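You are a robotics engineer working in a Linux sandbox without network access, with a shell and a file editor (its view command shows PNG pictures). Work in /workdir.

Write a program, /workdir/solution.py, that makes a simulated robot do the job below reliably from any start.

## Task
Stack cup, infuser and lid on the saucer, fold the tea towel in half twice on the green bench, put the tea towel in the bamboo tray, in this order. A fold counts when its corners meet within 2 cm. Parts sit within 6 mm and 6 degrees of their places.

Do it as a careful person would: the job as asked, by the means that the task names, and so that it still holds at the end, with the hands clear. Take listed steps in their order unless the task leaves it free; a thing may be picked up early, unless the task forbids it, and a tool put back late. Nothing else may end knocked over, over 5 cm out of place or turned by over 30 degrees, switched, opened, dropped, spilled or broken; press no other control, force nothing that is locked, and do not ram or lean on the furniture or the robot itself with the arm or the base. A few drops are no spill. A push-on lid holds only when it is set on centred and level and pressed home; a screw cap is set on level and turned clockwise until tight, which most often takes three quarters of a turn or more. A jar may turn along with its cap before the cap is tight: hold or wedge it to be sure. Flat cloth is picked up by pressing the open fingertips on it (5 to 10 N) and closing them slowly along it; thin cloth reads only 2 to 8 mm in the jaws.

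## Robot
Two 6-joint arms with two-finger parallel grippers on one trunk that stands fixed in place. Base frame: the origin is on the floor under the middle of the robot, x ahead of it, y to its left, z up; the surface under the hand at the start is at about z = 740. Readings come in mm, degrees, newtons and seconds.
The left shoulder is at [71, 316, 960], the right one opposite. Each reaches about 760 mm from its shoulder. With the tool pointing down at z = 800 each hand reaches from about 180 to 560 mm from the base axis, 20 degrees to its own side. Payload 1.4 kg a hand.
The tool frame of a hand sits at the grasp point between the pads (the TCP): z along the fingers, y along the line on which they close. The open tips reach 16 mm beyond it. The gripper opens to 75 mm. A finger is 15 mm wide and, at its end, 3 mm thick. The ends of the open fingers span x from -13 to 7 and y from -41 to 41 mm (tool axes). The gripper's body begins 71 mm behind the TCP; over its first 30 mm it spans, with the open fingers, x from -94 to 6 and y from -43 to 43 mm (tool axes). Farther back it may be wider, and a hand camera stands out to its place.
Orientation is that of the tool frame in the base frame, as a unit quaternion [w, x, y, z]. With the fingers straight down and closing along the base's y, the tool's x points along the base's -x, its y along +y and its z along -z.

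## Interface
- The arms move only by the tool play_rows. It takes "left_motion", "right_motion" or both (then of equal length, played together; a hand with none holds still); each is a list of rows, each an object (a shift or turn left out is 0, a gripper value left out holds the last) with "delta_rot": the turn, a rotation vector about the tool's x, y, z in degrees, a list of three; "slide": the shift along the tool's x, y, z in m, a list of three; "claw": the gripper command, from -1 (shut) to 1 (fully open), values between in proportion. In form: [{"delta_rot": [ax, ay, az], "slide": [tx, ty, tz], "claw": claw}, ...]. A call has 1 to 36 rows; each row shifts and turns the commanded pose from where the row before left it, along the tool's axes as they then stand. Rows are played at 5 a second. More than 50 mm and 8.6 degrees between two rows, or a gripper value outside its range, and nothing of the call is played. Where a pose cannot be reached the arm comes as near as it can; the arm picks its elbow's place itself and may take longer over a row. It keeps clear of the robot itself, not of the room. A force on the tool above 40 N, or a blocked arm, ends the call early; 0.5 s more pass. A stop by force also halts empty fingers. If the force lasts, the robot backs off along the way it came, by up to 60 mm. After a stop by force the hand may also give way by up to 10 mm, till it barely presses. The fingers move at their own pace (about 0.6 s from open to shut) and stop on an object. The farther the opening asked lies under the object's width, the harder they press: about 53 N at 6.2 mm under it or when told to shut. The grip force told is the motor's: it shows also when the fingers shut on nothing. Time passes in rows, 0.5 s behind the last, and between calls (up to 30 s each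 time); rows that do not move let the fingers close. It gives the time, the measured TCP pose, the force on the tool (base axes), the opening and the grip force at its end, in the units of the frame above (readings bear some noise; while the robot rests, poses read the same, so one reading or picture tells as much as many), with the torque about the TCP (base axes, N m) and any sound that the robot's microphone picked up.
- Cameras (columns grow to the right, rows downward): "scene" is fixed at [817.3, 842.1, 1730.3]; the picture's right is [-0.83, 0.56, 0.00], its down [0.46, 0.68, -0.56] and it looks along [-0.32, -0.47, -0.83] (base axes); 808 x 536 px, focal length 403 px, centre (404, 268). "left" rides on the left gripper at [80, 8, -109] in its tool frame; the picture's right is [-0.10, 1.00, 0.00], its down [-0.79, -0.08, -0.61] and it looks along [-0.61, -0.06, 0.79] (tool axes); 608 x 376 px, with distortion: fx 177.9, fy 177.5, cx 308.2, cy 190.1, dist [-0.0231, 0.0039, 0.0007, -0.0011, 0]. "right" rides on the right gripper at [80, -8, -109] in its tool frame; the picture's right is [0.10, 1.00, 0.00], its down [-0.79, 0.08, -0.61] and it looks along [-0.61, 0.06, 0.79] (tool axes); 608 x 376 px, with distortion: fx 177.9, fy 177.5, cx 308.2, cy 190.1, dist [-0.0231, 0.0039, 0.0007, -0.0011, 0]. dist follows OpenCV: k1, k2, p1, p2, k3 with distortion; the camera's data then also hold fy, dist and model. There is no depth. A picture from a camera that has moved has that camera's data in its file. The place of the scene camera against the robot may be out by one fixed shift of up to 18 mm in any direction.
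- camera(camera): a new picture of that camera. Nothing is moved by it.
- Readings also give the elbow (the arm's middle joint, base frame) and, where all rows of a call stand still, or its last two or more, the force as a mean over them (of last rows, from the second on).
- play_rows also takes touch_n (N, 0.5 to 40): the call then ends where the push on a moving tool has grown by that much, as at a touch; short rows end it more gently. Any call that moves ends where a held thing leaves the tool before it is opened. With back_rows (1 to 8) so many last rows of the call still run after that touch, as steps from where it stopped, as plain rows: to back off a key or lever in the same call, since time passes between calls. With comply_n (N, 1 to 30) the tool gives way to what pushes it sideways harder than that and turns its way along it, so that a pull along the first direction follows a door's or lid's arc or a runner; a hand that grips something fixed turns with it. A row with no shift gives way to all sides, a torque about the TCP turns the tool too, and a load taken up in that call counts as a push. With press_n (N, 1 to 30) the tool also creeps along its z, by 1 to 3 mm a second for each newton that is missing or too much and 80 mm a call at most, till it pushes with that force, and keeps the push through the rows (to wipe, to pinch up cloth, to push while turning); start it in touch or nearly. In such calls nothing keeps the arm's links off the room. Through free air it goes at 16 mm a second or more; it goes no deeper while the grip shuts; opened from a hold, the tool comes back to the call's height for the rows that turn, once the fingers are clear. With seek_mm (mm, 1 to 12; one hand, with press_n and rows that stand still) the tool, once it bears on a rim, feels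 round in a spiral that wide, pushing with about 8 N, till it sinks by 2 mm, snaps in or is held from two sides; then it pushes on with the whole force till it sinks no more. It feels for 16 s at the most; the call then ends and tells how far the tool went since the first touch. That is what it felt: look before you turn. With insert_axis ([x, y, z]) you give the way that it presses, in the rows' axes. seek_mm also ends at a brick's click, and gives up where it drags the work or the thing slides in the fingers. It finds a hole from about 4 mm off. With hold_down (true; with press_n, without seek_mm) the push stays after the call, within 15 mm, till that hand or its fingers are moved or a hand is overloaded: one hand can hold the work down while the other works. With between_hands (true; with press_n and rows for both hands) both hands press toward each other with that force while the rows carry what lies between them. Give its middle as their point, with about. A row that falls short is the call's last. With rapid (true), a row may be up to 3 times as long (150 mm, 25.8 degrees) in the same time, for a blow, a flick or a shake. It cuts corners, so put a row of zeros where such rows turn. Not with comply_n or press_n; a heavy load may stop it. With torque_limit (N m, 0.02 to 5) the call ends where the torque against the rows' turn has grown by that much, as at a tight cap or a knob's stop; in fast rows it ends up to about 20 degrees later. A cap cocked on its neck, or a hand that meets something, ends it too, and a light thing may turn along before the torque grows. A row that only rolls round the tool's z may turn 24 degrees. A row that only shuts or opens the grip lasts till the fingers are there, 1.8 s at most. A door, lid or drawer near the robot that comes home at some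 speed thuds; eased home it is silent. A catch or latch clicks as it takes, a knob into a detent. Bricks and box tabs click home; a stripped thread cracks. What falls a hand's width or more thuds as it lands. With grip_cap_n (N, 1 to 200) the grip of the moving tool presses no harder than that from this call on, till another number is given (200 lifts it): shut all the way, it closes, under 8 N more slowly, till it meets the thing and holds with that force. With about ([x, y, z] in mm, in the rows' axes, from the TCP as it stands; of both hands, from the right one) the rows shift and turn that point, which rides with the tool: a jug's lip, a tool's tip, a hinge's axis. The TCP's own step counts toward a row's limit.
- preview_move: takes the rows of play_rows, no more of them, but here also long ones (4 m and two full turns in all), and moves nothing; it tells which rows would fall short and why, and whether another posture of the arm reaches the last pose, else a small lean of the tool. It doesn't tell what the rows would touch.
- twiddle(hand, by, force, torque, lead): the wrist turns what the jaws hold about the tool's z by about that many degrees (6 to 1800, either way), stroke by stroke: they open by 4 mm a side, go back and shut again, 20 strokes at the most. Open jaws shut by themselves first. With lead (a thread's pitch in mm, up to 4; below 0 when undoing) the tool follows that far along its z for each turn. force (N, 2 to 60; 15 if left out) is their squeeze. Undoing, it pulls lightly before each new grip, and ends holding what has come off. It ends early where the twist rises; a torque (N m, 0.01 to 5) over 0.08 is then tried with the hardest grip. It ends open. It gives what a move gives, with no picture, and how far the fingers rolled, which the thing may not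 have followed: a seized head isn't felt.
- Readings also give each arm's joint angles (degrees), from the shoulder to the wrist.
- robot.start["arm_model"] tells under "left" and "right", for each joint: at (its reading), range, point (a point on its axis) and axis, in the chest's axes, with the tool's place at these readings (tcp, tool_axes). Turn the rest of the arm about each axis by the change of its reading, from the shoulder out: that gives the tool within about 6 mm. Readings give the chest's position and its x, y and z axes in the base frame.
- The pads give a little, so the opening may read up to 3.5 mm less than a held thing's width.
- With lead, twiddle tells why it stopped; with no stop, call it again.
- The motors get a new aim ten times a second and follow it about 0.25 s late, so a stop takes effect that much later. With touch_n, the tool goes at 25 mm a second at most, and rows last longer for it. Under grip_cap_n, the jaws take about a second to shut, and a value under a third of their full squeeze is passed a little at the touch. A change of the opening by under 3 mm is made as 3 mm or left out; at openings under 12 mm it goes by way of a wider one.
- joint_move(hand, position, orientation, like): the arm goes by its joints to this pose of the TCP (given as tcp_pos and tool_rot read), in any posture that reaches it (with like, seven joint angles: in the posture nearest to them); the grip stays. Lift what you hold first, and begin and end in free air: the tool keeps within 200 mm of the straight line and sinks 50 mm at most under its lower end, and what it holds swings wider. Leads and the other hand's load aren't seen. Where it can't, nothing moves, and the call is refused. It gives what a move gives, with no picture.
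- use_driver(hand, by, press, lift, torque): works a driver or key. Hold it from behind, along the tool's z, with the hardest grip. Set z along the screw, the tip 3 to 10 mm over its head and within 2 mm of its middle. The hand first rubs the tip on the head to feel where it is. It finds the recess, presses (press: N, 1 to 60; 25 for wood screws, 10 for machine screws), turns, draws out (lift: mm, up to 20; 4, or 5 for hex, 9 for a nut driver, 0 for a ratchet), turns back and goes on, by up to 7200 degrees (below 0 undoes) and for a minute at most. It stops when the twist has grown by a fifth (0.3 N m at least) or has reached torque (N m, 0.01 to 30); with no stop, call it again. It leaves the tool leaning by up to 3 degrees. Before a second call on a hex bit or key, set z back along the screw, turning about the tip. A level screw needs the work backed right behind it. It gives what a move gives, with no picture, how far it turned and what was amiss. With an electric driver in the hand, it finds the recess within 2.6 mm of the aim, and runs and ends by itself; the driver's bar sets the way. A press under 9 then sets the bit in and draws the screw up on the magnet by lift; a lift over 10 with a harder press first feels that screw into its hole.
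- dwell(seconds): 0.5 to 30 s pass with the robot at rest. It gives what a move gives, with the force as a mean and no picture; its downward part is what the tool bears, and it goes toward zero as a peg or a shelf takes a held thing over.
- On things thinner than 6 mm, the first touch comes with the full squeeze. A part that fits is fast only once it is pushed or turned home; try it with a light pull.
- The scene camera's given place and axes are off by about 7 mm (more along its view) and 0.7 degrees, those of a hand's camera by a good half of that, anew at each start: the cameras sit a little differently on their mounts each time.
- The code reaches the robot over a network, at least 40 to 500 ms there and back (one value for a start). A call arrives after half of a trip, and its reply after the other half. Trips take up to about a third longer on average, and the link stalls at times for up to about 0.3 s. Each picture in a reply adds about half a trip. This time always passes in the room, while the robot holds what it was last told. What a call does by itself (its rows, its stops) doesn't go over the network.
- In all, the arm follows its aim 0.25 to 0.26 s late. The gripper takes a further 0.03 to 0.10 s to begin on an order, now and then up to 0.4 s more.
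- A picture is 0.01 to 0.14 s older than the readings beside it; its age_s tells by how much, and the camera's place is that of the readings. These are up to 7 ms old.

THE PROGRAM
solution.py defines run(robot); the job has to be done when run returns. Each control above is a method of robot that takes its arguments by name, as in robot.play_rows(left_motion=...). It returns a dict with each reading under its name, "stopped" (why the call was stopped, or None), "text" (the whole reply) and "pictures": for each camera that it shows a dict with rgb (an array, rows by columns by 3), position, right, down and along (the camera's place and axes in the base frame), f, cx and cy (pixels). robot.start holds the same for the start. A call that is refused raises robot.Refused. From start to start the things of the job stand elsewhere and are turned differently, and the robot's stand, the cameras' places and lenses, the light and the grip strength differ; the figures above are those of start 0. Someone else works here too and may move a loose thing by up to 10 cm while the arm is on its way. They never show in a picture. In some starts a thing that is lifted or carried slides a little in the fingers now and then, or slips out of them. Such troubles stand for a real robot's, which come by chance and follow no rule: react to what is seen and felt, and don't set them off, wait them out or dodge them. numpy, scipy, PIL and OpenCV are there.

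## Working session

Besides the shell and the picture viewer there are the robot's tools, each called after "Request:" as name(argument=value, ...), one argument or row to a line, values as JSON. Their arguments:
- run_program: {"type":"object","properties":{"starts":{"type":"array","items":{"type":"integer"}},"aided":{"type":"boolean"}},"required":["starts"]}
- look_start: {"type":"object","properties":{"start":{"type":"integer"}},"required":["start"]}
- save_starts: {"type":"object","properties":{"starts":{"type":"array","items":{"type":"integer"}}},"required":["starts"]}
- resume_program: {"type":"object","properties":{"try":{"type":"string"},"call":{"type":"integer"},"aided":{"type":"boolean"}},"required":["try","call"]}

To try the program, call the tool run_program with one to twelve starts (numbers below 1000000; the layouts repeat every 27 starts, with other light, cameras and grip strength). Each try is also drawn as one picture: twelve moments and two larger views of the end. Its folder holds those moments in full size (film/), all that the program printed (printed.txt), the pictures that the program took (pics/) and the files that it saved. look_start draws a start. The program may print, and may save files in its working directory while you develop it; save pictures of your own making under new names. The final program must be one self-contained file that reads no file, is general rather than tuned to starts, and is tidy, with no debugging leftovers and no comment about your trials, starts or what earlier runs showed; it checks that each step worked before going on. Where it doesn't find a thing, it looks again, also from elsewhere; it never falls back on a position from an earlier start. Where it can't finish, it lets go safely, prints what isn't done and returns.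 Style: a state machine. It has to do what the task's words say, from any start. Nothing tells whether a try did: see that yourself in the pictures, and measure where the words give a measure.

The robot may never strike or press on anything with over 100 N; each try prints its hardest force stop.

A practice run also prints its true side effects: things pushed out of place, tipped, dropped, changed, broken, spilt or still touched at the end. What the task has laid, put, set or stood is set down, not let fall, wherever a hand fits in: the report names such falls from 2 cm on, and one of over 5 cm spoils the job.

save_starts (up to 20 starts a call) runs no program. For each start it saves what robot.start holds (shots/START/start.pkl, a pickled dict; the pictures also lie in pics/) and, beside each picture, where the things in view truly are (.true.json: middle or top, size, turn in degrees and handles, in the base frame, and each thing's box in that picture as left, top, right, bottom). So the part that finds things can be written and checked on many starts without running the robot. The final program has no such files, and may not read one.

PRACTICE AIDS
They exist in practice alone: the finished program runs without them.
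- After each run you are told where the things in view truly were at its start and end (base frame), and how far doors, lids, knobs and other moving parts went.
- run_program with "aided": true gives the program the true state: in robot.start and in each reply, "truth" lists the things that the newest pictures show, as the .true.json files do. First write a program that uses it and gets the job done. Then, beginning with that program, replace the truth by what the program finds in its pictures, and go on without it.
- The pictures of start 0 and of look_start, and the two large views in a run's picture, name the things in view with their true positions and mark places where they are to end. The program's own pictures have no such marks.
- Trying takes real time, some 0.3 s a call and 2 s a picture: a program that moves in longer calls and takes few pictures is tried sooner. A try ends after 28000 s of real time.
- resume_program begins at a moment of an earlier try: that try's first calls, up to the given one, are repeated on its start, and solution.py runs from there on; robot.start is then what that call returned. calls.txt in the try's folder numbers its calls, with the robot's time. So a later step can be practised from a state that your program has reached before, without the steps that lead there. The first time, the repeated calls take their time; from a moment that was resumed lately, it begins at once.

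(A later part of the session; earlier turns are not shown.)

```bash
cd /workdir; cat src/e_body.py src/h_job.py
```

```text
# ---------------------------------------------------------------------------- moving and looking

ROW_TIME = 0.2
ROWS_PER_CALL = 36
JOINT_SPEED = 55.0


class Trouble(Exception):
    """A step did not go as planned."""


class Block(namedtuple("Block", "middle half rounding top")):
    """Something to keep clear of: a box with rounded sides that reaches up to a height."""

    def gaps(self, some):
        aside = norm(np.maximum(abs(some[:, :2] - self.middle[:2]) - self.half, 0)) - self.rounding
        above = some[:, 2] - self.top
        outside = np.hypot(np.maximum(aside, 0), np.maximum(above, 0))
        return outside + np.minimum(np.maximum(aside, above), 0) - some[:, 3]


BENCH_BLOCK = Block(np.zeros(2), 5000.0, 0.0, BENCH_Z)
TRUNK_BLOCKS = [Block(BEAM.mean(0), np.ptp(BEAM, axis=0)[:2] / 2, 0.0, BEAM[:, 2].max()),
                *(Block(SHOULDER[hand], 0.0, 52.0, 1000.0) for hand in HANDS)]


def room_for(hand, pose, opening, blocks, fingers=True):
    """How far the hand and its wrist keep from the trunk and from these blocks."""
    some = balls(hand, pose, opening)[0 if fingers else 2 * len(FINGER_BALLS):TOOL_BALLS + 3]
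    return min(block.gaps(some).min() for block in blocks + TRUNK_BLOCKS)


def swing(hand, start, goal, arch, count):
    """Poses on the way from start to goal by the joints, with the arm raised midway by arch."""
    q0, q1 = inverse(hand, start)[0], inverse(hand, goal)[0]
    path = []
    for t in np.linspace(0, 1, count + 1)[1:-1]:
        lift = arch * np.sin(np.pi * t) ** 0.7 * np.array([0, -1, 0, 0.5, 0, 0])
        q = np.clip(q0 + (q1 - q0) * t + lift, JOINT_LOW + 3, JOINT_HIGH - 3)
        path.append(forward(hand, q)[0])
    return path + [goal]


def claw(opening):
    return float(np.clip(2 * opening / FULL_OPENING - 1, -1, 1))


def row(start, end, opening=None):
    """The row that leads from one pose to the next."""
    step = start.inverse() @ end
    grip = {} if opening is None else {"claw": claw(opening)}
    return {"slide": (step.p / 1000).tolist(), "delta_rot": turn_of(step.R).tolist(), **grip}


def camera_pose(data):
    u, _, v = np.linalg.svd(np.c_[data["right"], data["down"], data["along"]])
    return Pose(np.array(data["position"], float), u @ v)


class Body:
    """Both arms and all cameras, spoken to in the corrected frame."""

    def __init__(self, robot):
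        self.robot, self.state = robot, robot.start
        self.chroma = {}
        pictures = robot.start["pictures"]
        scene = Picture(pictures["scene"], camera_pose(pictures["scene"]))
        scene.hide_beam()
        self.calibration = Calibration(find_bench(scene))
        for name in ("scene",) + HANDS:
            self.develop(name, pictures[name])

    def read(self, hand):
        w, x, y, z = self.state[hand + "_tool_rot"]
        return Pose(np.array(self.state[hand + "_tcp_pos"], float),
                    Rotation.from_quat([x, y, z, w]).as_matrix())

    def pose(self, hand):
        return self.calibration.true_pose(hand, self.read(hand))

    def opening(self, hand):
        return self.state[hand + "_width"]

    def reaches(self, hand, pose, spare=17.0):
        return in_reach(hand, pose, spare - 25) and in_reach(
            hand, self.calibration.read_pose(hand, pose), spare)

    def look(self, name):
        return self.develop(name, self.robot.camera(camera=name)["pictures"][name])

    def develop(self, name, data):
        """Make a Picture of a camera's data, and learn from it where that camera is."""
        calibration, read = self.calibration, camera_pose(data)
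        if name != "scene":
            read = Pose(self.read(name).p, read.R @ CAMERA_MOUNT[name].R.T)
        pose = calibration.camera(name, read)(calibration.x[calibration.PART[name]])
        picture = Picture(data, pose, self.chroma.get(name))
        self.chroma[name] = picture.bench_chroma
        if name != "scene":
            if self.opening(name) > FULL_OPENING - 2 and not calibration.knows_mount(name):
                calibration.fit_fingers(name, picture, self.opening(name))
            picture.hide_hand(calibration.mount(name), self.opening(name))
        picture.hide_beam()
        for hand in HANDS:
            if hand != name:
                picture.hide_balls(balls(hand, self.pose(hand), self.opening(hand)))
        calibration.fit_bench(name, read, picture)
        return picture

    def play(self, rows, **options):
        """Play rows of equal length for one hand or both. Returns why they stopped early."""
        for first in range(0, len(next(iter(rows.values()))), ROWS_PER_CALL):
            motions = {hand + "_motion": some[first:first + ROWS_PER_CALL]
                       for hand, some in rows.items()}
            self.state = self.robot.play_rows(**motions, **options)
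            if self.state["stopped"]:
                return self.state["stopped"]
            if "out of reach" in self.state["text"]:
                return "out of reach"
        return None

    def reads(self, paths):
        """The paths as the arms would read them, each from where its hand stands."""
        return {hand: [self.read(hand)] + [self.calibration.read_pose(hand, pose) for pose in path]
                for hand, path in paths.items()}

    def can(self, paths):
        """Whether the robot would get through these waypoints without meeting itself."""
        motions = {hand + "_motion": [row(a, b) for a, b in zip(poses, poses[1:])]
                   for hand, poses in self.reads(paths).items()}
        return "fall short" not in self.robot.preview_move(**motions)["text"]

    def move(self, paths, speed=200.0, spin=38.0, opening=None, **options):
        """Lead the hands through their waypoints, in step with each other."""
        reads = self.reads(paths)
        twists = {hand: np.array([a.twist_to(b) for a, b in zip(poses, poses[1:])])
                  for hand, poses in reads.items()}
        seconds = 1e-3
        for hand, poses in reads.items():
            joints = np.diff([inverse(hand, pose)[0] for pose in poses], axis=0)
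            seconds = np.maximum(seconds, np.max([norm(twists[hand][:, :3]) / speed,
                                                  norm(twists[hand][:, 3:]) / spin,
                                                  abs(joints).max(1) / JOINT_SPEED], axis=0))
        clock = np.r_[0, np.cumsum(seconds)]
        ticks = np.linspace(0, clock[-1], 1 + int(np.ceil(clock[-1] / ROW_TIME)))
        progress = np.interp(ticks, clock, np.arange(len(clock)))
        legs = np.minimum(progress.astype(int), len(seconds) - 1)
        rows = {}
        for hand, poses in reads.items():
            steps = [poses[k].nudged((t - k) * twists[hand][k]) for t, k in zip(progress, legs)]
            rows[hand] = [row(a, b, opening) for a, b in zip(steps, steps[1:])]
        return self.play(rows, **options)

    def lead(self, paths, **options):
        """Move, and take an early stop for trouble."""
        stopped = self.move(paths, **options)
        if stopped:
            raise Trouble(f"the arm stopped ({stopped})")

    def settle(self, goals, tolerance=1.0, tries=3):
        """Work off what sag and friction have left between the hands and their goals."""
        for _ in range(tries):
            off = {hand: [goal] for hand, goal in goals.items()
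                   if norm(self.pose(hand).p - goal.p) > tolerance}
            if not off or self.move(off, speed=60.0):
                return

    def way_for(self, goals, blocks):
        """Swings to these goals, in an arch that is as high as it has to be; None if there is none."""
        for arch in (0, 6, 12, 20, 30, 42):
            paths = {hand: swing(hand, self.pose(hand), goal, arch, 12)
                     for hand, goal in goals.items()}
            rooms = [[room_for(hand, pose, self.opening(hand), blocks + [BENCH_BLOCK])
                      for pose in [self.pose(hand)] + path] for hand, path in paths.items()]
            clear = all(min(room) >= min(25, room[0] - 2, room[-1] - 2) for room in rooms)
            if clear and self.can(paths):
                return paths
        return None

    def travel(self, goals, blocks, opening=None):
        """Swing empty hands to their goals: together if they can, else one after the other."""
        for hands in [list(goals)] + [[hand] for hand in goals if len(goals) > 1]:
            paths = self.way_for({hand: goals[hand] for hand in hands}, blocks)
            if paths:
                self.lead(paths, opening=opening)
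                rest = {hand: goal for hand, goal in goals.items() if hand not in hands}
                return rest and self.travel(rest, blocks, opening)
        raise Trouble("no free way for the arm")

    def step(self, shifts, speed=150.0):
        """Shift the hands, drawing them in where an arm would else come to be stretched out."""
        paths = {}
        for hand, shift in shifts.items():
            pose = self.pose(hand).shifted(shift)
            beyond = inverse(hand, self.calibration.read_pose(hand, pose))[1] + 10
            paths[hand] = [pose.shifted(-max(0, beyond) * towards(bearing(hand, pose.p)))]
        return self.move(paths, speed)

    def withdraw(self, hands=HANDS):
        """Take the hands up and to their own sides."""
        for aside, up in ((0, 45), (50, 70)) if hands else ():
            self.step({hand: [0, aside * SIDE[hand], up] for hand in hands})

    def grip(self, hands, opening, pace=12.0, **options):
        """Open or shut the fingers by so many mm a row."""
        for _ in range(5):
            count = max(2, int(max(abs(self.opening(hand) - opening) for hand in hands) / pace))
            rows = {hand: [{"claw": claw(width), "delta_rot": [0, 0, 0.02 * (-1) ** k]} for k, width
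                           in enumerate(np.linspace(self.opening(hand), opening, count + 1)[1:])]
                    + [{}] * 2 for hand in hands}
            if not self.play(rows, **options):
                return


# ---------------------------------------------------------------------------- the job

TRIES = 4
LOOKOUTS = ((300, 980, 0, 0), (400, 950, 15, 28), (350, 1000, -20, 15), (330, 930, 35, 20))


class Job:
    """The state machine: each state does one step, checks it and returns the next state."""

    def __init__(self, robot):
        self.body = Body(robot)
        self.stacker = Stacker(self.body)
        self.folder = Folder(self.body, self.stacker)
        self.counts = Counter()
        self.undone = ["stack the tea set", "fold the towel twice", "put the towel in the tray"]

    def once_more(self, what, limit=TRIES):
        """Count a repetition of something, and tell whether it is still within its limit."""
        key = what, self.stacker.stacked, self.folder.folds
        self.counts[key] += 1
        return self.counts[key] < limit

    def run(self, state):
        while state:
            note("state", state.__name__)
            try:
                state = state()
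            except (Trouble, self.body.robot.Refused) as trouble:
                print(f"{state.__name__}: {trouble}")
                state = self.recover()
        for step in self.undone:
            print("not done:", step)

    def recover(self):
        """Let go of what is held. Returns the state that looks anew, or None to give up."""
        try:
            if self.stacker.held is not None:
                self.stacker.put_back()
            if self.folder.grasps is not None:
                self.folder.put_down()
            self.body.withdraw([hand for hand in HANDS if self.body.pose(hand).p[2] < BENCH_Z + 150])
        except (Trouble, self.body.robot.Refused) as trouble:
            print("could not let go:", trouble)
            return None
        if not self.once_more("trouble"):
            return None
        return self.find_parts if self.stacker.stacked < len(STACK) else self.find_towel

    def look_out(self, x, z, yaw, tilt):
        self.body.travel({hand: Pose(np.array([x, 300 * SIDE[hand], z]), pointing_down(yaw * SIDE[hand], tilt))
                          for hand in HANDS}, self.folder.blocks(), FULL_OPENING)
        return [self.body.look(hand) for hand in HANDS]

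    def find_parts(self):
        first = self.counts["trouble", self.stacker.stacked, 0]
        pictures = [self.body.look("scene")]
        for k in (first, first + 1):
            pictures += self.look_out(*LOOKOUTS[k % len(LOOKOUTS)])[:1]
        self.stacker.find_all(pictures)
        return self.take_part

    def take_part(self):
        self.stacker.take()
        return self.seat_part

    def seat_part(self):
        self.stacker.seat()
        return self.check_part

    def check_part(self):
        if not self.stacker.sits_well():
            if not self.once_more("seat", 2):
                raise Trouble(f"the {self.stacker.base.name} does not sit well")
            self.stacker.stacked -= 1
        if self.stacker.stacked < len(STACK):
            return self.take_part
        self.undone.remove("stack the tea set")
        return self.find_towel

    def find_towel(self):
        folder = self.folder
        folder.survey(30.0 * self.counts["trouble", len(STACK), folder.folds])
        note("!FOUND", folder.folds, folder.towel)
        if folder.folds:
            return self.check_fold
        if folder.shift_needed().any() and self.once_more("slide"):
            return self.slide_towel
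        return self.first_fold

    def slide_towel(self):
        self.folder.slide(self.folder.shift_needed())
        return self.find_towel

    def first_fold(self):
        self.folder.pinch_first()
        self.folder.lay_first()
        return self.find_towel

    def check_fold(self):
        if not self.folder.lies_folded():
            print("the towel's corners may not meet")
        if self.folder.folds == 1:
            return self.second_fold
        if "fold the towel twice" in self.undone:
            self.undone.remove("fold the towel twice")
        return self.move_towel

    def second_fold(self):
        self.folder.pinch_second()
        self.folder.lay_second()
        return self.find_towel

    def move_towel(self):
        self.folder.bite()
        self.folder.put_in_tray()
        return self.check_tray

    def check_tray(self):
        self.folder.survey()
        if self.folder.lies_in_tray():
            self.undone.remove("put the towel in the tray")
        return None


def run(robot):
    job = Job(robot)
    job.run(job.find_parts)
```

```bash
cd /workdir; cat runs/132_start17/notes.txt | cut -c1-400; cat dev/x10.py; cat dev/x9.py; cat dev/queue.txt; cat dev/build.py; cat dev/hooks.py
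```

```text
[122 131] corner seen [493.0,-162.4,740.0] [494.5,-168.1,740.0] [-19,-8,-1,-6]
[128 139] pressed [-0.9,-0.4,0.3]
[129 140] !pushed -5.41 || GAP 19.8 [[-7,8,-2],[2,2,2],[3,-8,0],[2,-1,-1]] at [488,-155,743] top 768.0
[132 142] !pushed -1.06 || GAP 19.8 [[-7,8,-2],[2,2,2],[3,-9,0],[2,-2,-1]] at [488,-155,743] top 768.0
[136 145] !SQUARED || GAP 15.3 [[-5,7,-2],[3,1,4],[1,-7,0],[2,-1,-2]] at [486,-154,742] top 768.0
[143 149] tray [398,-370] yaw -0.0 d[299,299] w[224,224]
[143 149] towel [411,-57] yaw 0.1 d[159,161] w[216,223] || GAP 15.3 [[-5,7,-2],[3,1,4],[1,-7,0],[2,-1,-2]] at [486,-154,742] top 768.0
[143 149] !FOUND 2 [411,-57] yaw 0.1 d[159,161] w[216,223] || GAP 15.3 [[-5,7,-2],[3,1,4],[1,-7,0],[2,-1,-2]] at [486,-154,742] top 768.0
[149 153] towel [411,-55] yaw 1.1 d[159,162] w[219,213] || GAP 15.3 [[-5,7,-2],[3,1,4],[1,-7,0],[2,-1,-2]] at [486,-154,742] top 768.0
[149 153] bite at [491.0,-161.0,740.0] [494.0,-161.6,740.0]
[153 159] pressed [-0.6,-0.6,-3.5]
[154 164] !BITTEN 4.20 || GAP 42.7 [[-7,0,-11],[10,-7,28],[-3,2,-7],[-1,4,-9]] at [455,-122,752] top 780.0
[156 168] hang 3.90
[159 172] over 3.90
[160 177] laid 3.90
[161 184] !open || [[448,-257,741],[305,-424,780],[306,-424,755],[309,-425,746]] top 792.0
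[163 186] !END || [[448,-257,741],[291,-424,765],[296,-423,747],[308,-426,746]] top 792.0
[169 190] tray [398,-371] yaw 0.1 d[299,299] w[224,225]
[169 190] towel [422,-332] yaw -13.7 d[217,213] w[281,275] || err [[-159,-182],[207,-73],[255,196],[40,262]] top 792.0
[169 190] !FOUND 2 [422,-332] yaw -13.7 d[217,213] w[281,275] || [[448,-257,741],[291,-424,765],[296,-423,747],[308,-426,746]] top 792.0
[174 196] corner seen [288.7,-435.5,740.0] [289.0,-439.4,740.0] [-229,-8,-13,-22]
[178 202] pressed [-0.2,-0.2,2.2]
[179 204] !pushed 2.94 || [[448,-257,741],[296,-421,765],[299,-423,747],[310,-426,746]] top 792.0
[182 206] !pushed 10.46 || [[448,-256,741],[303,-415,765],[307,-417,746],[310,-425,746]] top 792.0
[186 209] !SQUARED || [[448,-256,741],[293,-424,766],[298,-422,746],[310,-425,746]] top 792.0
from xr import *
note=hooks.note
def square(b,f,corner,out,floor=0.0,w=16,depth=15,tilt=15,flip=False,force=3.0,steps=1,th=5.0):
    hand='right';k=int(flip)
    R=f.touching(hand,corner,heading(out)+180*k,tilt).R
    pose=lambda c:Pose(at(c+4*out,floor)-R@FINGERTIP[k],R)
    b.travel({hand:pose(corner).shifted(60*UP)},f.blocks(),w)
    pic=f.look(hand);r=hooks.CTX['rec'];r.camera(camera='scene')
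    o=f.towel.fit(pic,'cloth',th,4.0);j=np.argmin(norm(o.corners-at(corner,0)));c=o.corners[j]
    C,_=hooks.truth_corners(r);note('corner seen',c,corner,I((C-c)@out))
    pr=f.press({hand:pose(c)},force)
    for n in range(steps):
        b.move({hand:[b.pose(hand).shifted(-((4+w/2)*(n==0)+depth/steps)*out)]},speed=25,**pr)
        note('!pushed',(c-b.pose(hand).apply(FINGERTIP[k]))@out-w/2);r.camera(camera='right')
    b.step({hand:8*out+3*UP},40);b.step({hand:60*UP});note('!SQUARED');r.camera(camera='right')
def go(b,f,st,sq={},tq={},**over):
    for k,v in over.items(): assert hasattr(core,k),k;setattr(core,k,v)
    for s in st.split():
        if s=='sq': square(b,f,f.towel.corners[1],towards(f.towel.yaw-45),**sq)
        elif s=='tq': square(b,f,f.towel.corners[0],towards(f.towel.yaw-135),**{'floor':5,'th':10,**tq})
        else: getattr(f,s)()
        if s=='survey': hooks.note('!FOUND',f.folds,f.towel)
def run(robot): launch(robot,globals())
from xr import *
def go(b,f,st,cams=None,**over):
    for k,v in over.items(): assert hasattr(core,k),k;setattr(core,k,v)
    if cams is not None: hooks.CTX['peek']=cams
    for s in st.split():
        getattr(f,s)()
        if s=='survey': hooks.note('!FOUND',f.folds,f.towel)
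def run(robot): launch(robot,globals())
import glob,sys,re
src=''.join(open(f).read() for f in sorted(glob.glob('/workdir/src/[a-z]_*.py')))
open('/workdir/dev/core.py','w').write(src+'\nfrom hooks import note\n')
if len(sys.argv)>1:
    import ast
    lines=src.split('\n');drop=set()
    for n in ast.walk(ast.parse(src)):
        if isinstance(n,ast.Expr) and isinstance(n.value,ast.Call) and getattr(n.value.func,'id','')=='note': drop|=set(range(n.lineno-1,n.end_lineno))
    open('/workdir/solution.py','w').write('\n'.join(l for i,l in enumerate(lines) if i not in drop))
"""Development only: notes and truth."""
import numpy as np
CTX={}
def truth_corners(r):
    t=g=None
    for p in r.pics[::-1][:3]:
        T=p.get('truth')
        if not T: continue
        T={a['name']:a for a in (T['things'] if isinstance(T,dict) else T)}
        t=t or T.get('tea towel');g=g or T.get('green bench')
    if g: CTX['top']=np.array(g['top'],float)
    if t and 'top' in CTX: return r.body.calibration.bench.apply(np.array(t['own_corners'])-CTX['top']),t
    return None,None
def I(a): return str(np.round(np.asarray(a,float)).astype(int).tolist()).replace(' ','')
def fmt(a):
    if isinstance(a,(float,np.floating)): return f'{a:.2f}'
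    if hasattr(a,'corners'): return f'{I(a.middle[:2])} yaw {a.yaw:.1f} d{I(a.depths)} w{I(a.widths)}'
    if isinstance(a,(np.ndarray,list,tuple)):
        try: return str(np.round(np.asarray(a,float),1).tolist()).replace(' ','')
        except Exception: return str(a)
    return str(a)
def state(r,o=None):
    C,t=truth_corners(r)
    if C is None: return ''
    n=np.linalg.norm;gap=max(n(a-b) for a in C for b in C)
    if gap<120: s=f'GAP {gap:.1f} {I((C-C.mean(0)))} at {I(C.mean(0))}'
    elif n(C[0]-C[3])<120:
        e=C[2]-C[3]+C[1]-C[0];a=np.arctan2(e[1],e[0]);R=np.array([[np.cos(a),-np.sin(a),0],[np.sin(a),np.cos(a),0],[0,0,1]])
        s=f'HALF {I((C[0]-C[3])@R)} {I((C[1]-C[2])@R)} yaw {np.degrees(a):.1f} at {I(C[[3,2]])}'
    elif o is not None: s=f'err {I((o.corners-C)[:,:2])}'
    else: s=I(C)
    return f" || {s} top {t['top_z']}"
def pack(o):
    f=lambda k:('part',k.name) if hasattr(k,'seat') else k
    return {k:({f(a):b for a,b in v.items()} if isinstance(v,dict) else v) for k,v in vars(o).items() if k not in('body','stacker','folder','robot')}
def note(*a):
    r=CTX.get('rec');tag=str(a[0])
    if r is not None: r.tag=tag.lstrip('!')
    if r is not None and 'objects' in CTX:
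        import copy;b,*rest=CTX['objects']
        r.states[len(r.log)]=copy.deepcopy((b.calibration.x,b.calibration.P,b.chroma,[pack(o) for o in rest]),{id(p):p for p in CTX.get('keep',())})
    if CTX.get('quiet'): return
    if r is None: return print(*map(fmt,a))
    line=' '.join([f"[{len(r.log)} {r.last['t']:.0f}]",*map(fmt,a)])
    if tag[0]=='!' and CTX.get('peek'):
        for c in CTX['peek']: r.camera(camera=c)
        line+=state(r)
    elif tag in('towel','PINCHED'): line+=state(r,a[-1])
    open('notes.txt','a').write(line+'\n')
    if tag.isupper(): print(line if tag!='PINCHED' else ' '.join(line.split()[:5]))
```

```bash
cd /workdir; for r in 128_start5 131_start31 131_start34 131_start45 131_start17; do echo == $r; grep -E "PINCHED|hang|FOUND|BITTEN|END|open|laid|corner|ledge|side" runs/$r/notes.txt | cut -c1-230; done
```

```text
== 128_start5
[9 8] !FOUND 0 [431,63] yaw 5.4 d[309,310] w[459,460] || [[298,-178,741],[607,-152,741],[565,304,741],[253,274,743]] top 752.0
[28 31] !FOUND 0 [462,53] yaw 4.8 d[316,316] w[454,458] || [[326,-184,741],[638,-162,741],[600,294,741],[285,267,743]] top 743.0
[45 58] PINCHED [2.2,2.2] [8.0,4.1] 36.80 [470,57] yaw 5.8 d[317,317] w[422,421] || err [[-1,0],[1,3],[2,2],[2,6]] top 757.0
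[47 65] hang [2.2,2.2]
[57 78] !ledge 1.53 1.71 [340.3,77.5,763.9] [588.3,13.4,764.1] || HALF [1,0,2] [-1,-2,1] yaw -14.6 at [[262,-95,741],[569,-173,741]] top 776.0
[62 83] !ledge 1.31 1.70 [339.9,82.3,763.7] [586.8,19.1,764.7] || HALF [2,0,2] [-2,-1,1] yaw -14.2 at [[261,-95,741],[569,-172,741]] top 775.0
[67 87] !ledge 1.60 1.71 [339.8,85.3,763.7] [585.7,21.1,763.6] || HALF [1,-1,2] [-2,-1,1] yaw -14.0 at [[261,-95,741],[569,-171,741]] top 775.0
[72 92] !ledge 1.86 2.54 [340.4,87.9,763.6] [586.5,24.5,761.8] || HALF [1,3,2] [-2,1,2] yaw -14.1 at [[261,-95,741],[569,-171,741]] top 775.0
[77 96] !ledge 5.29 4.53 [341.5,91.4,763.8] [590.5,28.4,766.6] || HALF [2,8,2] [0,6,2] yaw -14.1 at [[261,-94,741],[568,-170,741]] top 778.0
[87 108] !FOUND 1 [443,-19] yaw -13.6 d[319,317] w[227,237] || HALF [2,7,2] [0,6,2] yaw -14.1 at [[261,-94,741],[568,-170,741]] top 753.0
[94 115] side left -4.54 [468.8,84.9,740.0]
[94 115] side right -4.25 [415.9,-130.3,740.0]
[100 125] corner 1.89 [413.5,-136.7,738.9]
[105 131] corner -0.36 [414.3,-134.2,739.0]
[109 140] PINCHED [5.2,3.3] [-1.5,0.2] 29.84 [443,-21] yaw -13.6 d[297,290] w[222,221] || HALF [-1,7,2] [4,9,1] yaw -13.5 at [[279,-98,741],[554,-166,741]] top 766.0
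[111 146] hang [4.1,3.3]
[122 162] !FOUND 2 [414,-15] yaw 1.6 d[158,157] w[222,237] || GAP 12.9 [[-6,3,-2],[2,1,2],[5,-3,0],[0,-2,0]] at [488,-128,744] top 755.0
[135 184] !BITTEN 4.40 || GAP 12.7 [[-5,-3,-1],[4,0,4],[4,4,-5],[-2,-1,1]] at [454,-89,753] top 772.0
[137 189] hang 4.10
[139 198] laid 4.10
[140 201] !open || GAP 12.8 [[-3,5,0],[1,-3,5],[3,-6,-4],[-1,4,-1]] at [359,-377,767] top 784.0
[142 204] !END || GAP 15.8 [[0,6,-1],[-1,-5,3],[-1,-7,-3],[3,7,0]] at [346,-389,749] top 766.0
== 131_start31
[9 5] !FOUND 0 [385,-201] yaw 1.5 d[311,311] w[461,461] || [[235,-433,741],[546,-427,741],[534,31,741],[220,21,743]] top 752.0
[28 22] !FOUND 0 [464,-185] yaw 2.9 d[320,315] w[455,454] || [[318,-420,741],[633,-406,741],[608,52,741],[296,34,743]] top 745.0
[44 41] PINCHED [2.3,2.3] [6.6,-4.0] 46.15 [468,-186] yaw 3.4 d[323,321] w[400,419] || err [[-10,11],[-2,0],[2,-1],[-1,-3]] top 758.0
[57 48] hang [2.1,2.3]
[67 58] !ledge -0.47 -1.50 [337.9,-24.5,766.3] [549.7,-154.0,762.5] || HALF [-4,4,1] [-4,-9,0] yaw -32.4 at [[211,-165,741],[480,-329,741]] top 778.0
[72 61] !ledge 0.50 0.50 [341.0,-22.0,763.9] [551.6,-150.0,763.7] || HALF [-4,4,1] [-2,-6,0] yaw -32.3 at [[211,-164,741],[480,-328,741]] top 775.0
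[77 63] !ledge 0.88 1.08 [341.4,-19.2,762.6] [552.0,-148.9,762.9] || HALF [-3,3,1] [-1,-3,0] yaw -31.9 at [[211,-164,741],[480,-328,741]] top 775.0
[82 66] !ledge 1.46 2.51 [344.7,-16.3,764.0] [553.9,-146.5,762.6] || HALF [-2,3,1] [0,0,2] yaw -31.8 at [[212,-164,741],[480,-328,741]] top 775.0
[87 68] !ledge 1.83 2.37 [345.1,-14.0,764.2] [556.0,-143.0,764.4] || HALF [-1,5,2] [0,4,2] yaw -31.6 at [[212,-164,741],[480,-328,741]] top 776.0
[92 71] !ledge 3.25 4.51 [347.1,-11.4,764.5] [558.4,-140.4,764.2] || HALF [0,7,2] [0,7,2] yaw -31.6 at [[212,-163,741],[480,-328,741]] top 776.0
[97 73] !ledge 5.26 5.51 [348.6,-8.3,763.8] [558.0,-140.9,764.9] || HALF [-1,10,2] [0,8,2] yaw -31.8 at [[212,-163,741],[481,-328,741]] top 777.0
[107 82] !FOUND 1 [407,-146] yaw -30.4 d[321,316] w[226,240] || HALF [-1,10,2] [0,8,2] yaw -31.8 at [[212,-163,741],[481,-328,741]] top 756.0
[113 86] side left -5.52 [462.3,-54.0,740.0]
[113 86] side right -3.81 [346.1,-244.7,740.0]
[120 94] corner 1.72 [343.7,-248.0,739.2]
[127 100] corner 0.29 [345.7,-247.5,739.6]
[131 113] PINCHED [3.6,4.7] [-2.9,6.1] 29.11 [409,-148] yaw -30.6 d[301,290] w[225,223] || HALF [-1,10,1] [4,11,1] yaw -30.8 at [[230,-172,741],[474,-319,741]] top 767.0
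[133 117] hang [1.8,4.4]
[144 131] !FOUND 2 [411,-142] yaw 0.5 d[157,169] w[243,236] || GAP 22.0 [[-12,7,-1],[3,2,2],[4,-7,1],[4,-1,-1]] at [486,-251,742] top 764.0
[155 145] !BITTEN 3.90 || GAP 45.0 [[-12,0,-15],[15,-1,21],[-1,0,-1],[-1,1,-5]] at [455,-221,757] top 778.0
[157 149] hang 3.90
[161 158] laid 3.60
[162 161] !open || GAP 35.2 [[2,3,-17],[5,-9,16],[-3,3,5],[-3,4,-5]] at [308,-621,763] top 784.0
[164 164] !END || GAP 28.2 [[12,8,-7],[0,-11,8],[-11,-5,4],[0,7,-4]] at [298,-626,753] top 784.0
== 131_start34
[9 6] !FOUND 0 [436,56] yaw 6.0 d[305,313] w[459,459] || [[308,-187,741],[616,-155,741],[568,300,741],[256,265,743]] top 752.0
[26 23] !FOUND 0 [460,52] yaw 5.5 d[315,319] w[454,457] || [[326,-187,741],[639,-159,741],[595,297,741],[279,264,743]] top 743.0
[42 44] PINCHED [2.2,2.2] [3.1,-7.2] 44.31 [468,55] yaw 6.7 d[311,318] w[416,410] || err [[0,1],[-3,7],[4,-2],[1,-1]] top 757.0
[44 50] hang [2.2,2.2]
[54 61] !ledge -0.09 1.77 [319.5,79.4,765.1] [569.9,14.9,763.3] || HALF [4,-7,0] [3,1,1] yaw -14.7 at [[241,-91,741],[546,-176,741]] top 777.0
[59 64] !ledge 0.37 2.69 [319.4,82.7,763.1] [569.4,20.6,760.2] || HALF [3,-5,1] [3,2,1] yaw -14.6 at [[241,-91,741],[546,-175,741]] top 776.0
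[64 68] !ledge 0.98 2.70 [321.3,85.2,763.4] [571.8,24.9,764.0] || HALF [5,-1,2] [3,7,1] yaw -14.5 at [[241,-91,741],[547,-175,741]] top 775.0
[69 71] !ledge 1.33 4.03 [322.4,87.8,763.5] [572.5,27.3,764.0] || HALF [6,0,2] [3,8,1] yaw -14.6 at [[241,-91,741],[547,-175,741]] top 776.0
[74 74] !ledge 1.81 5.82 [321.5,92.3,763.2] [569.8,26.1,760.1] || HALF [4,3,2] [3,9,1] yaw -14.5 at [[240,-91,741],[546,-174,741]] top 776.0
[79 78] !ledge 2.82 5.70 [323.3,92.8,764.7] [571.8,26.0,762.6] || HALF [3,5,2] [3,9,1] yaw -14.9 at [[241,-90,741],[546,-174,741]] top 777.0
[89 87] !FOUND 1 [424,-23] yaw -15.2 d[321,323] w[228,226] || HALF [4,5,2] [3,10,1] yaw -14.8 at [[240,-90,741],[546,-174,741]] top 753.0
[95 93] side left -4.66 [449.9,86.8,740.0]
[95 93] side right -3.90 [395.3,-131.2,740.0]
[102 101] corner 1.11 [395.1,-134.2,739.4]
[107 107] corner -1.88 [397.9,-131.9,740.2]
[112 112] corner -1.35 [399.2,-133.3,740.1]
[117 118] corner 0.90 [399.9,-134.5,739.4]
[121 126] PINCHED [5.0,3.4] [-6.4,6.9] 31.72 [427,-22] yaw -13.1 d[293,293] w[226,222] || HALF [0,6,2] [6,11,1] yaw -13.0 at [[266,-101,741],[537,-166,741]] top 767.0
[123 131] hang [4.2,3.1]
[134 146] !FOUND 2 [418,-18] yaw 3.9 d[160,159] w[221,239] || GAP 15.4 [[-10,0,-2],[3,5,2],[5,-2,1],[1,-2,-1]] at [496,-123,743] top 757.0
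[147 164] !BITTEN 3.60 || GAP 36.0 [[-9,-4,-5],[11,-2,20],[2,3,-2],[-5,3,-12]] at [464,-93,755] top 775.0
[149 168] hang 3.60
[153 178] laid 3.60
[154 180] !open || GAP 31.0 [[-7,9,-7],[9,-6,15],[3,-11,3],[-4,8,-10]] at [291,-378,766] top 785.0
[156 183] !END || GAP 22.1 [[2,10,4],[3,-10,6],[-6,-9,-4],[1,8,-6]] at [278,-380,752] top 784.0
== 131_start45
[9 5] !FOUND 0 [393,-106] yaw 2.7 d[310,309] w[458,456] || [[249,-339,741],[559,-327,741],[538,130,741],[224,115,743]] top 752.0
[26 20] !FOUND 0 [458,-96] yaw 2.6 d[318,315] w[454,456] || [[311,-329,741],[627,-316,741],[604,142,741],[291,124,743]] top 744.0
[41 43] PINCHED [1.9,2.4] [5.3,0.3] 40.61 [465,-95] yaw 3.3 d[319,320] w[417,418] || err [[-2,1],[1,1],[1,-1],[-2,3]] top 757.0
[43 47] hang [1.9,2.4]
[53 57] !ledge 2.03 2.73 [321.0,30.9,764.3] [567.5,-34.7,761.5] || HALF [-1,-1,2] [-3,-3,1] yaw -14.6 at [[244,-145,741],[552,-223,741]] top 776.0
[58 60] !ledge 1.91 2.24 [321.5,32.3,763.9] [568.8,-31.0,762.6] || HALF [-1,-1,2] [-4,-2,1] yaw -14.5 at [[245,-145,741],[552,-223,741]] top 776.0
[63 62] !ledge 2.15 2.21 [322.7,35.1,763.6] [569.4,-28.0,764.2] || HALF [0,1,2] [-2,0,2] yaw -14.3 at [[246,-145,741],[552,-222,741]] top 776.0
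[68 64] !ledge 3.08 2.19 [323.2,37.8,764.2] [570.6,-25.7,763.8] || HALF [0,4,2] [-2,3,2] yaw -14.4 at [[246,-145,741],[552,-222,741]] top 776.0
[73 67] !ledge 5.12 6.22 [323.9,41.1,764.1] [570.8,-22.5,763.5] || HALF [0,6,2] [-2,7,2] yaw -14.2 at [[246,-145,741],[552,-223,741]] top 776.0
[83 75] !FOUND 1 [426,-70] yaw -13.5 d[318,319] w[228,238] || HALF [0,6,2] [-2,7,2] yaw -14.2 at [[245,-145,741],[552,-223,741]] top 752.0
[89 80] side left -3.68 [450.6,34.8,740.0]
[89 80] side right -4.26 [397.7,-181.6,740.0]
[96 87] corner -0.28 [400.0,-184.3,740.1]
[100 90] PINCHED [2.9,3.4] [2.0,1.0] 28.88 [427,-70] yaw -13.6 d[297,290] w[224,221] || HALF [-1,8,1] [1,8,2] yaw -13.9 at [[263,-148,741],[541,-217,741]] top 768.0
[102 94] hang [2.9,3.1]
[113 109] !FOUND 2 [416,-71] yaw -0.4 d[159,156] w[225,231] || GAP 15.7 [[-10,3,-1],[1,1,3],[5,-3,0],[4,0,-1]] at [485,-187,742] top 756.0
[126 124] !BITTEN 4.10 || GAP 17.0 [[-7,-5,-2],[5,1,7],[4,3,2],[-3,2,-8]] at [456,-152,752] top 773.0
[128 128] hang 3.80
[132 137] laid 3.80
[133 139] !open || GAP 20.7 [[-4,7,-4],[4,-6,10],[3,-5,2],[-2,3,-6]] at [301,-521,762] top 783.0
[135 141] !END || GAP 20.1 [[4,11,-1],[-1,-7,4],[-5,-7,-1],[3,3,-1]] at [289,-527,747] top 777.0
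== 131_start17
[9 6] !FOUND 0 [380,-3] yaw 1.4 d[310,309] w[460,459] || [[232,-233,741],[542,-227,741],[530,231,741],[216,222,743]] top 752.0
[27 23] !FOUND 0 [456,-3] yaw 1.6 d[317,317] w[455,455] || [[305,-232,741],[621,-226,741],[606,232,741],[292,220,743]] top 743.0
[43 44] PINCHED [2.4,1.8] [3.5,-3.7] 38.72 [463,0] yaw 3.1 d[318,319] w[416,418] || err [[-2,0],[1,1],[3,-2],[0,0]] top 757.0
[45 50] hang [2.4,1.8]
[55 60] !ledge 0.63 1.20 [322.1,41.5,764.7] [569.0,-21.2,764.1] || HALF [-2,-4,2] [-4,-7,0] yaw -14.3 at [[248,-129,741],[554,-205,741]] top 776.0
[60 63] !ledge 0.54 1.40 [322.5,45.6,763.3] [569.2,-15.8,763.6] || HALF [-2,-4,2] [-4,-6,0] yaw -14.0 at [[248,-129,741],[554,-204,741]] top 774.0
[64 66] !ledge 1.16 1.81 [322.7,47.5,764.5] [570.0,-13.9,763.8] || HALF [-2,-4,2] [-3,-4,1] yaw -13.8 at [[248,-129,741],[554,-204,741]] top 775.0
[69 68] !ledge 1.12 2.12 [323.1,50.9,764.3] [570.3,-9.9,763.8] || HALF [-2,0,1] [-3,-1,1] yaw -13.9 at [[248,-129,741],[554,-204,741]] top 775.0
[74 72] !ledge 1.01 2.10 [323.7,53.3,763.7] [570.5,-9.0,762.2] || HALF [-1,2,1] [-3,1,2] yaw -13.8 at [[248,-129,741],[554,-204,741]] top 774.0
[79 74] !ledge 4.35 3.99 [325.2,56.7,764.2] [572.6,-4.8,765.5] || HALF [-2,7,1] [-2,6,2] yaw -13.9 at [[248,-129,741],[554,-204,741]] top 777.0
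[89 84] !FOUND 1 [425,-56] yaw -13.1 d[320,321] w[226,227] || HALF [-2,7,1] [-4,6,2] yaw -13.2 at [[247,-130,741],[555,-202,741]] top 752.0
[95 90] side left -4.84 [448.1,52.5,740.0]
[95 90] side right -3.95 [398.9,-162.8,740.0]
[101 97] corner 0.46 [399.7,-165.6,740.2]
[105 107] PINCHED [3.9,3.6] [-1.3,1.0] 31.25 [429,-53] yaw -12.4 d[296,289] w[222,219] || HALF [-2,7,1] [3,9,1] yaw -12.3 at [[267,-133,741],[543,-195,741]] top 767.0
[107 111] hang [2.4,3.3]
[118 127] !FOUND 2 [411,-56] yaw 0.5 d[159,161] w[219,219] || GAP 19.0 [[-7,8,-2],[2,2,2],[3,-8,0],[2,-1,-1]] at [488,-156,743] top 768.0
[130 144] !BITTEN 3.60 || GAP 37.6 [[-6,3,-12],[11,-3,20],[-1,1,-2],[-5,-1,-6]] at [456,-126,760] top 780.0
[132 148] hang 3.60
[136 157] laid 3.60
[137 159] !open || GAP 31.6 [[-3,-1,-14],[7,-1,16],[-2,-2,0],[-3,3,-3]] at [309,-424,776] top 792.0
[139 162] !END || GAP 23.0 [[6,5,-10],[1,-4,4],[-9,-3,5],[2,3,0]] at [291,-437,756] top 772.0
```

```bash
cd /workdir; cat /tmp/k.py; cat /tmp/t.py; cat /tmp/z.py; cat dev/xr.py; cat dev/rec.py; cat dev/cloth.py
```

```text
# k RUNS : half, pinched, folded views
import sys,glob;sys.path.insert(0,'/workdir/dev')
from tutil import *
ims=[]
for run in sys.argv[1].split(','):
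    d=pickle.load(open(sorted(glob.glob(f'/workdir/runs/{run}*/data.pkl'),key=len)[0],'rb'));P=d['pics']
    i=max(k for k,p in enumerate(P) if p['tag']=='corner' and p['cam']=='left')
    j=min(k for k,p in enumerate(P) if p['tag']=='BITTEN')
    for p,box in ((P[i],(130,330,190,430)),(P[i+1],(130,330,190,430)),(P[j-2],(90,330,150,450)),(P[-2],None)):
        im=np.clip(np.array(p['rgb'])*1.25,0,255).astype(np.uint8)
        if box: im=im[::-1,::-1][box[0]:box[1],box[2]:box[3]]
        else:
            t=tr(p['truth']).get('tea towel');c=Picture(p,campose(p)).project(np.array([t['centre']]))[0].astype(int)
            im=np.pad(im,((100,100),(100,100),(0,0)))[c[1]+25:c[1]+175,c[0]+10:c[0]+190][::-1,::-1]
        im=cv2.resize(np.ascontiguousarray(im),(360,300),interpolation=cv2.INTER_CUBIC)
        cv2.putText(im,f"{run} {p['cam'][0]}{p['call']}",(5,14),0,.45,(255,255,0),1);ims.append(im)
grid(ims,4)
# t RUNS cam tags cols [zoom]: hand crops by tag
import sys,glob;sys.path.insert(0,'/workdir/dev')
from tutil import *
ims=[];z=len(sys.argv)>5
for run in sys.argv[1].split(','):
    d=pickle.load(open(sorted(glob.glob(f'/workdir/runs/{run}*/data.pkl'),key=len)[0],'rb'))
    for p in d['pics']:
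        if p['cam'][0] not in sys.argv[2] or p['tag'] not in sys.argv[3].split(','): continue
        im=np.clip(np.array(p['rgb'])*1.3,0,255).astype(np.uint8)
        if p['cam']=='scene':
            t=tr(p['truth']).get('tea towel') if p['truth'] else None;c=Picture(p,campose(p)).project(np.array([t['centre']]))[0].astype(int) if t else np.array([400,268])
            im=np.pad(im,((100,100),(100,100),(0,0)))[c[1]+45:c[1]+155,c[0]+25:c[0]+175]
        else: im=im[::-1,::-1][150:282,210:390] if z else im[::-1,::-1][120:340,150:450]
        im=cv2.resize(np.ascontiguousarray(im),(300,220),interpolation=cv2.INTER_CUBIC)
        cv2.putText(im,f"{run} {p['cam'][0]}{p['call']} {p['tag']}",(5,14),0,.45,(255,255,0),1);ims.append(im)
grid(ims,int(sys.argv[4]))
# z RUN:tag:cam[:x,y] ... zoomed crops (flipped hand pics)
import sys,glob;sys.path.insert(0,'/workdir/dev')
from tutil import *
ims=[]
for a in sys.argv[2:]:
    run,tag,cam=a.split(':')[:3]
    d=pickle.load(open(sorted(glob.glob(f'/workdir/runs/{run}*/data.pkl'),key=len)[0],'rb'))
    for p in d['pics']:
        if p['cam'][0]!=cam or p['tag']!=tag: continue
        im=np.clip(np.array(p['rgb'])*1.25,0,255).astype(np.uint8);t=tr(p['truth']).get('tea towel')
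        px=Picture(p,campose(p)).project(np.array(t['own_corners'],float));c=px.mean(0).astype(int);w=50
        im=np.pad(im,((100,100),(100,100),(0,0)))[c[1]+100-w:c[1]+100+w,c[0]+100-w:c[0]+100+w]
        if cam!='s': im=im[::-1,::-1]
        im=cv2.resize(np.ascontiguousarray(im),(260,260),interpolation=cv2.INTER_CUBIC)
        cv2.putText(im,f"{run} {cam} {tag}",(5,14),0,.45,(255,255,0),1);ims.append(im)
grid(ims,int(sys.argv[1]))
"""Resume experiments: queue.txt lines = dict(run=..., call=..., do='function', ...)"""
import sys,pickle,glob;sys.path.insert(0,'/workdir/dev')
from core import *
import core,hooks,traceback
from rec import Rec
from hooks import I
def variant():
    import fcntl
    with open('/workdir/dev/queue.txt','r+') as f:
        fcntl.flock(f,fcntl.LOCK_EX);L=f.read().split('\n');f.seek(0);f.truncate();f.write('\n'.join(L[1:]))
    print('VARIANT',L[0]);return eval(L[0])
def restore(robot,run,call,at_=None):
    S=pickle.load(open(f'/workdir/runs/{run}/states.pkl','rb'));x,P,chroma,objs=S[max(k for k in S if k<=(at_ or call))]
    r=Rec(robot);b=r.body=Body.__new__(Body);b.robot=r;b.state=robot.start;b.chroma=chroma;r.log=[None]*call
    b.calibration=Calibration([0,0]);b.calibration.x=x;b.calibration.P=P
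    s=Stacker(b);f=Folder(b,s);parts={('part',p.name):p for p in STACK}
    for o,a in zip((s,f),objs): vars(o).update({k:({parts.get(i,i):j for i,j in v.items()} if isinstance(v,dict) else v) for k,v in a.items()})
    hooks.CTX.update(rec=r,peek=['scene'],objects=[b,s,f]);return r,b,s,f
def peek(tag,*cams):
    r=hooks.CTX['rec'];r.tag=tag
    for c in cams+('scene',): r.camera(camera=c)
    C,t=hooks.truth_corners(r);peek.t=t;return C
def launch(robot,table):
    v=variant();r,b,s,f=restore(robot,v.pop('run'),v.pop('call'),v.pop('at',None))
    try: table[v.pop('do')](b,f,**v)
    except Exception: traceback.print_exc(file=sys.stdout)
    r.save()
"""Recorder proxy for experiments."""
import pickle,time,numpy as np
class Rec:
    def __init__(s,robot):
        s.r=robot;s.start=robot.start;s.Refused=robot.Refused;s.log=[];s.pics=[];s.last=robot.start;s.tag='';s.truth=robot.start.get('truth');s.t0=time.time();s.body=None;s.states={}
    def __getattr__(s,name):
        f=getattr(s.r,name)
        def g(**k):
            r=f(**k)
            if 'truth' in r: s.truth=r['truth']
            if 't' in r: s.last=r
            s.log.append((name,k,{a:b for a,b in r.items() if a!='pictures'},s.tag))
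            if name=='camera':
                c=k['camera'];p=dict(r['pictures'][c]);p.update(cam=c,tag=s.tag,call=len(s.log),truth=r.get('truth'),state={a:b for a,b in s.last.items() if a not in('pictures','truth')})
                if s.body is not None: p['x']=s.body.calibration.x.copy();p['P']=s.body.calibration.P.copy();p['chroma']=dict(s.body.chroma)
                s.pics.append(p)
            return r
        return g
    def things(s):
        t=s.truth;t=t['things'] if isinstance(t,dict) and 'things' in t else t
        return {x['name']:x for x in t}
    def show(s,tag,*hands):
        r=s.last;o=f"[{len(s.log)}] {tag} t={r['t']} real={time.time()-s.t0:.0f}"
        for h in hands: o+=f" | {h[0]} {s.body.pose(h).p.round(1)} F={r[h+'_wrist_force']} w={r[h+'_width']} g={r[h+'_grasp_force']}"
        print(o,r['stopped'] or '')
    def save(s): pickle.dump(s.states,open('states.pkl','wb'));pickle.dump({'log':s.log,'pics':s.pics,'start':s.start},open('data.pkl','wb'))
import sys;sys.path.insert(0,'/workdir/dev')
from core import *
import core,hooks,traceback
from rec import Rec
def run(robot):
    r=Rec(robot);hooks.CTX.update(rec=r,peek=['scene']);job=Job(r);b=r.body=job.body;s=job.stacker
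    hooks.CTX['objects']=[job.body,job.stacker,job.folder]
    try:
        from tutil import shot,true_foot,NAMES
        import os;T=shot(int(os.getcwd().split('start')[-1])%27)[1]
        for n,k in NAMES.items(): s.where[getattr(core,k)]=upright(b.calibration.bench.apply(true_foot(T,n)-T['green bench']['top']))
        s.handle=T['infuser cup']['yaw'];s.stacked=4;job.undone.pop(0)
        job.look_out(*LOOKOUTS[1]);job.run(job.find_towel)
    except Exception: traceback.print_exc(file=sys.stdout)
    r.save()
```

```bash
cd /workdir; python3 /tmp/k.py 128_start5,131_start31,131_start34,131_start45,131_start17; ls runs/131_start17 runs/131_start17/film | head -40
```

```text
runs/131_start17:
calls.txt
data.pkl
film
film.png
notes.txt
pics
printed.txt
solution.py
states.pkl

runs/131_start17/film:
00_0s.png
01_11s.png
02_24s.png
03_44s.png
04_56s.png
05_70s.png
06_81s.png
07_97s.png
08_115s.png
09_132s.png
10_152s.png
11_166s.png
```

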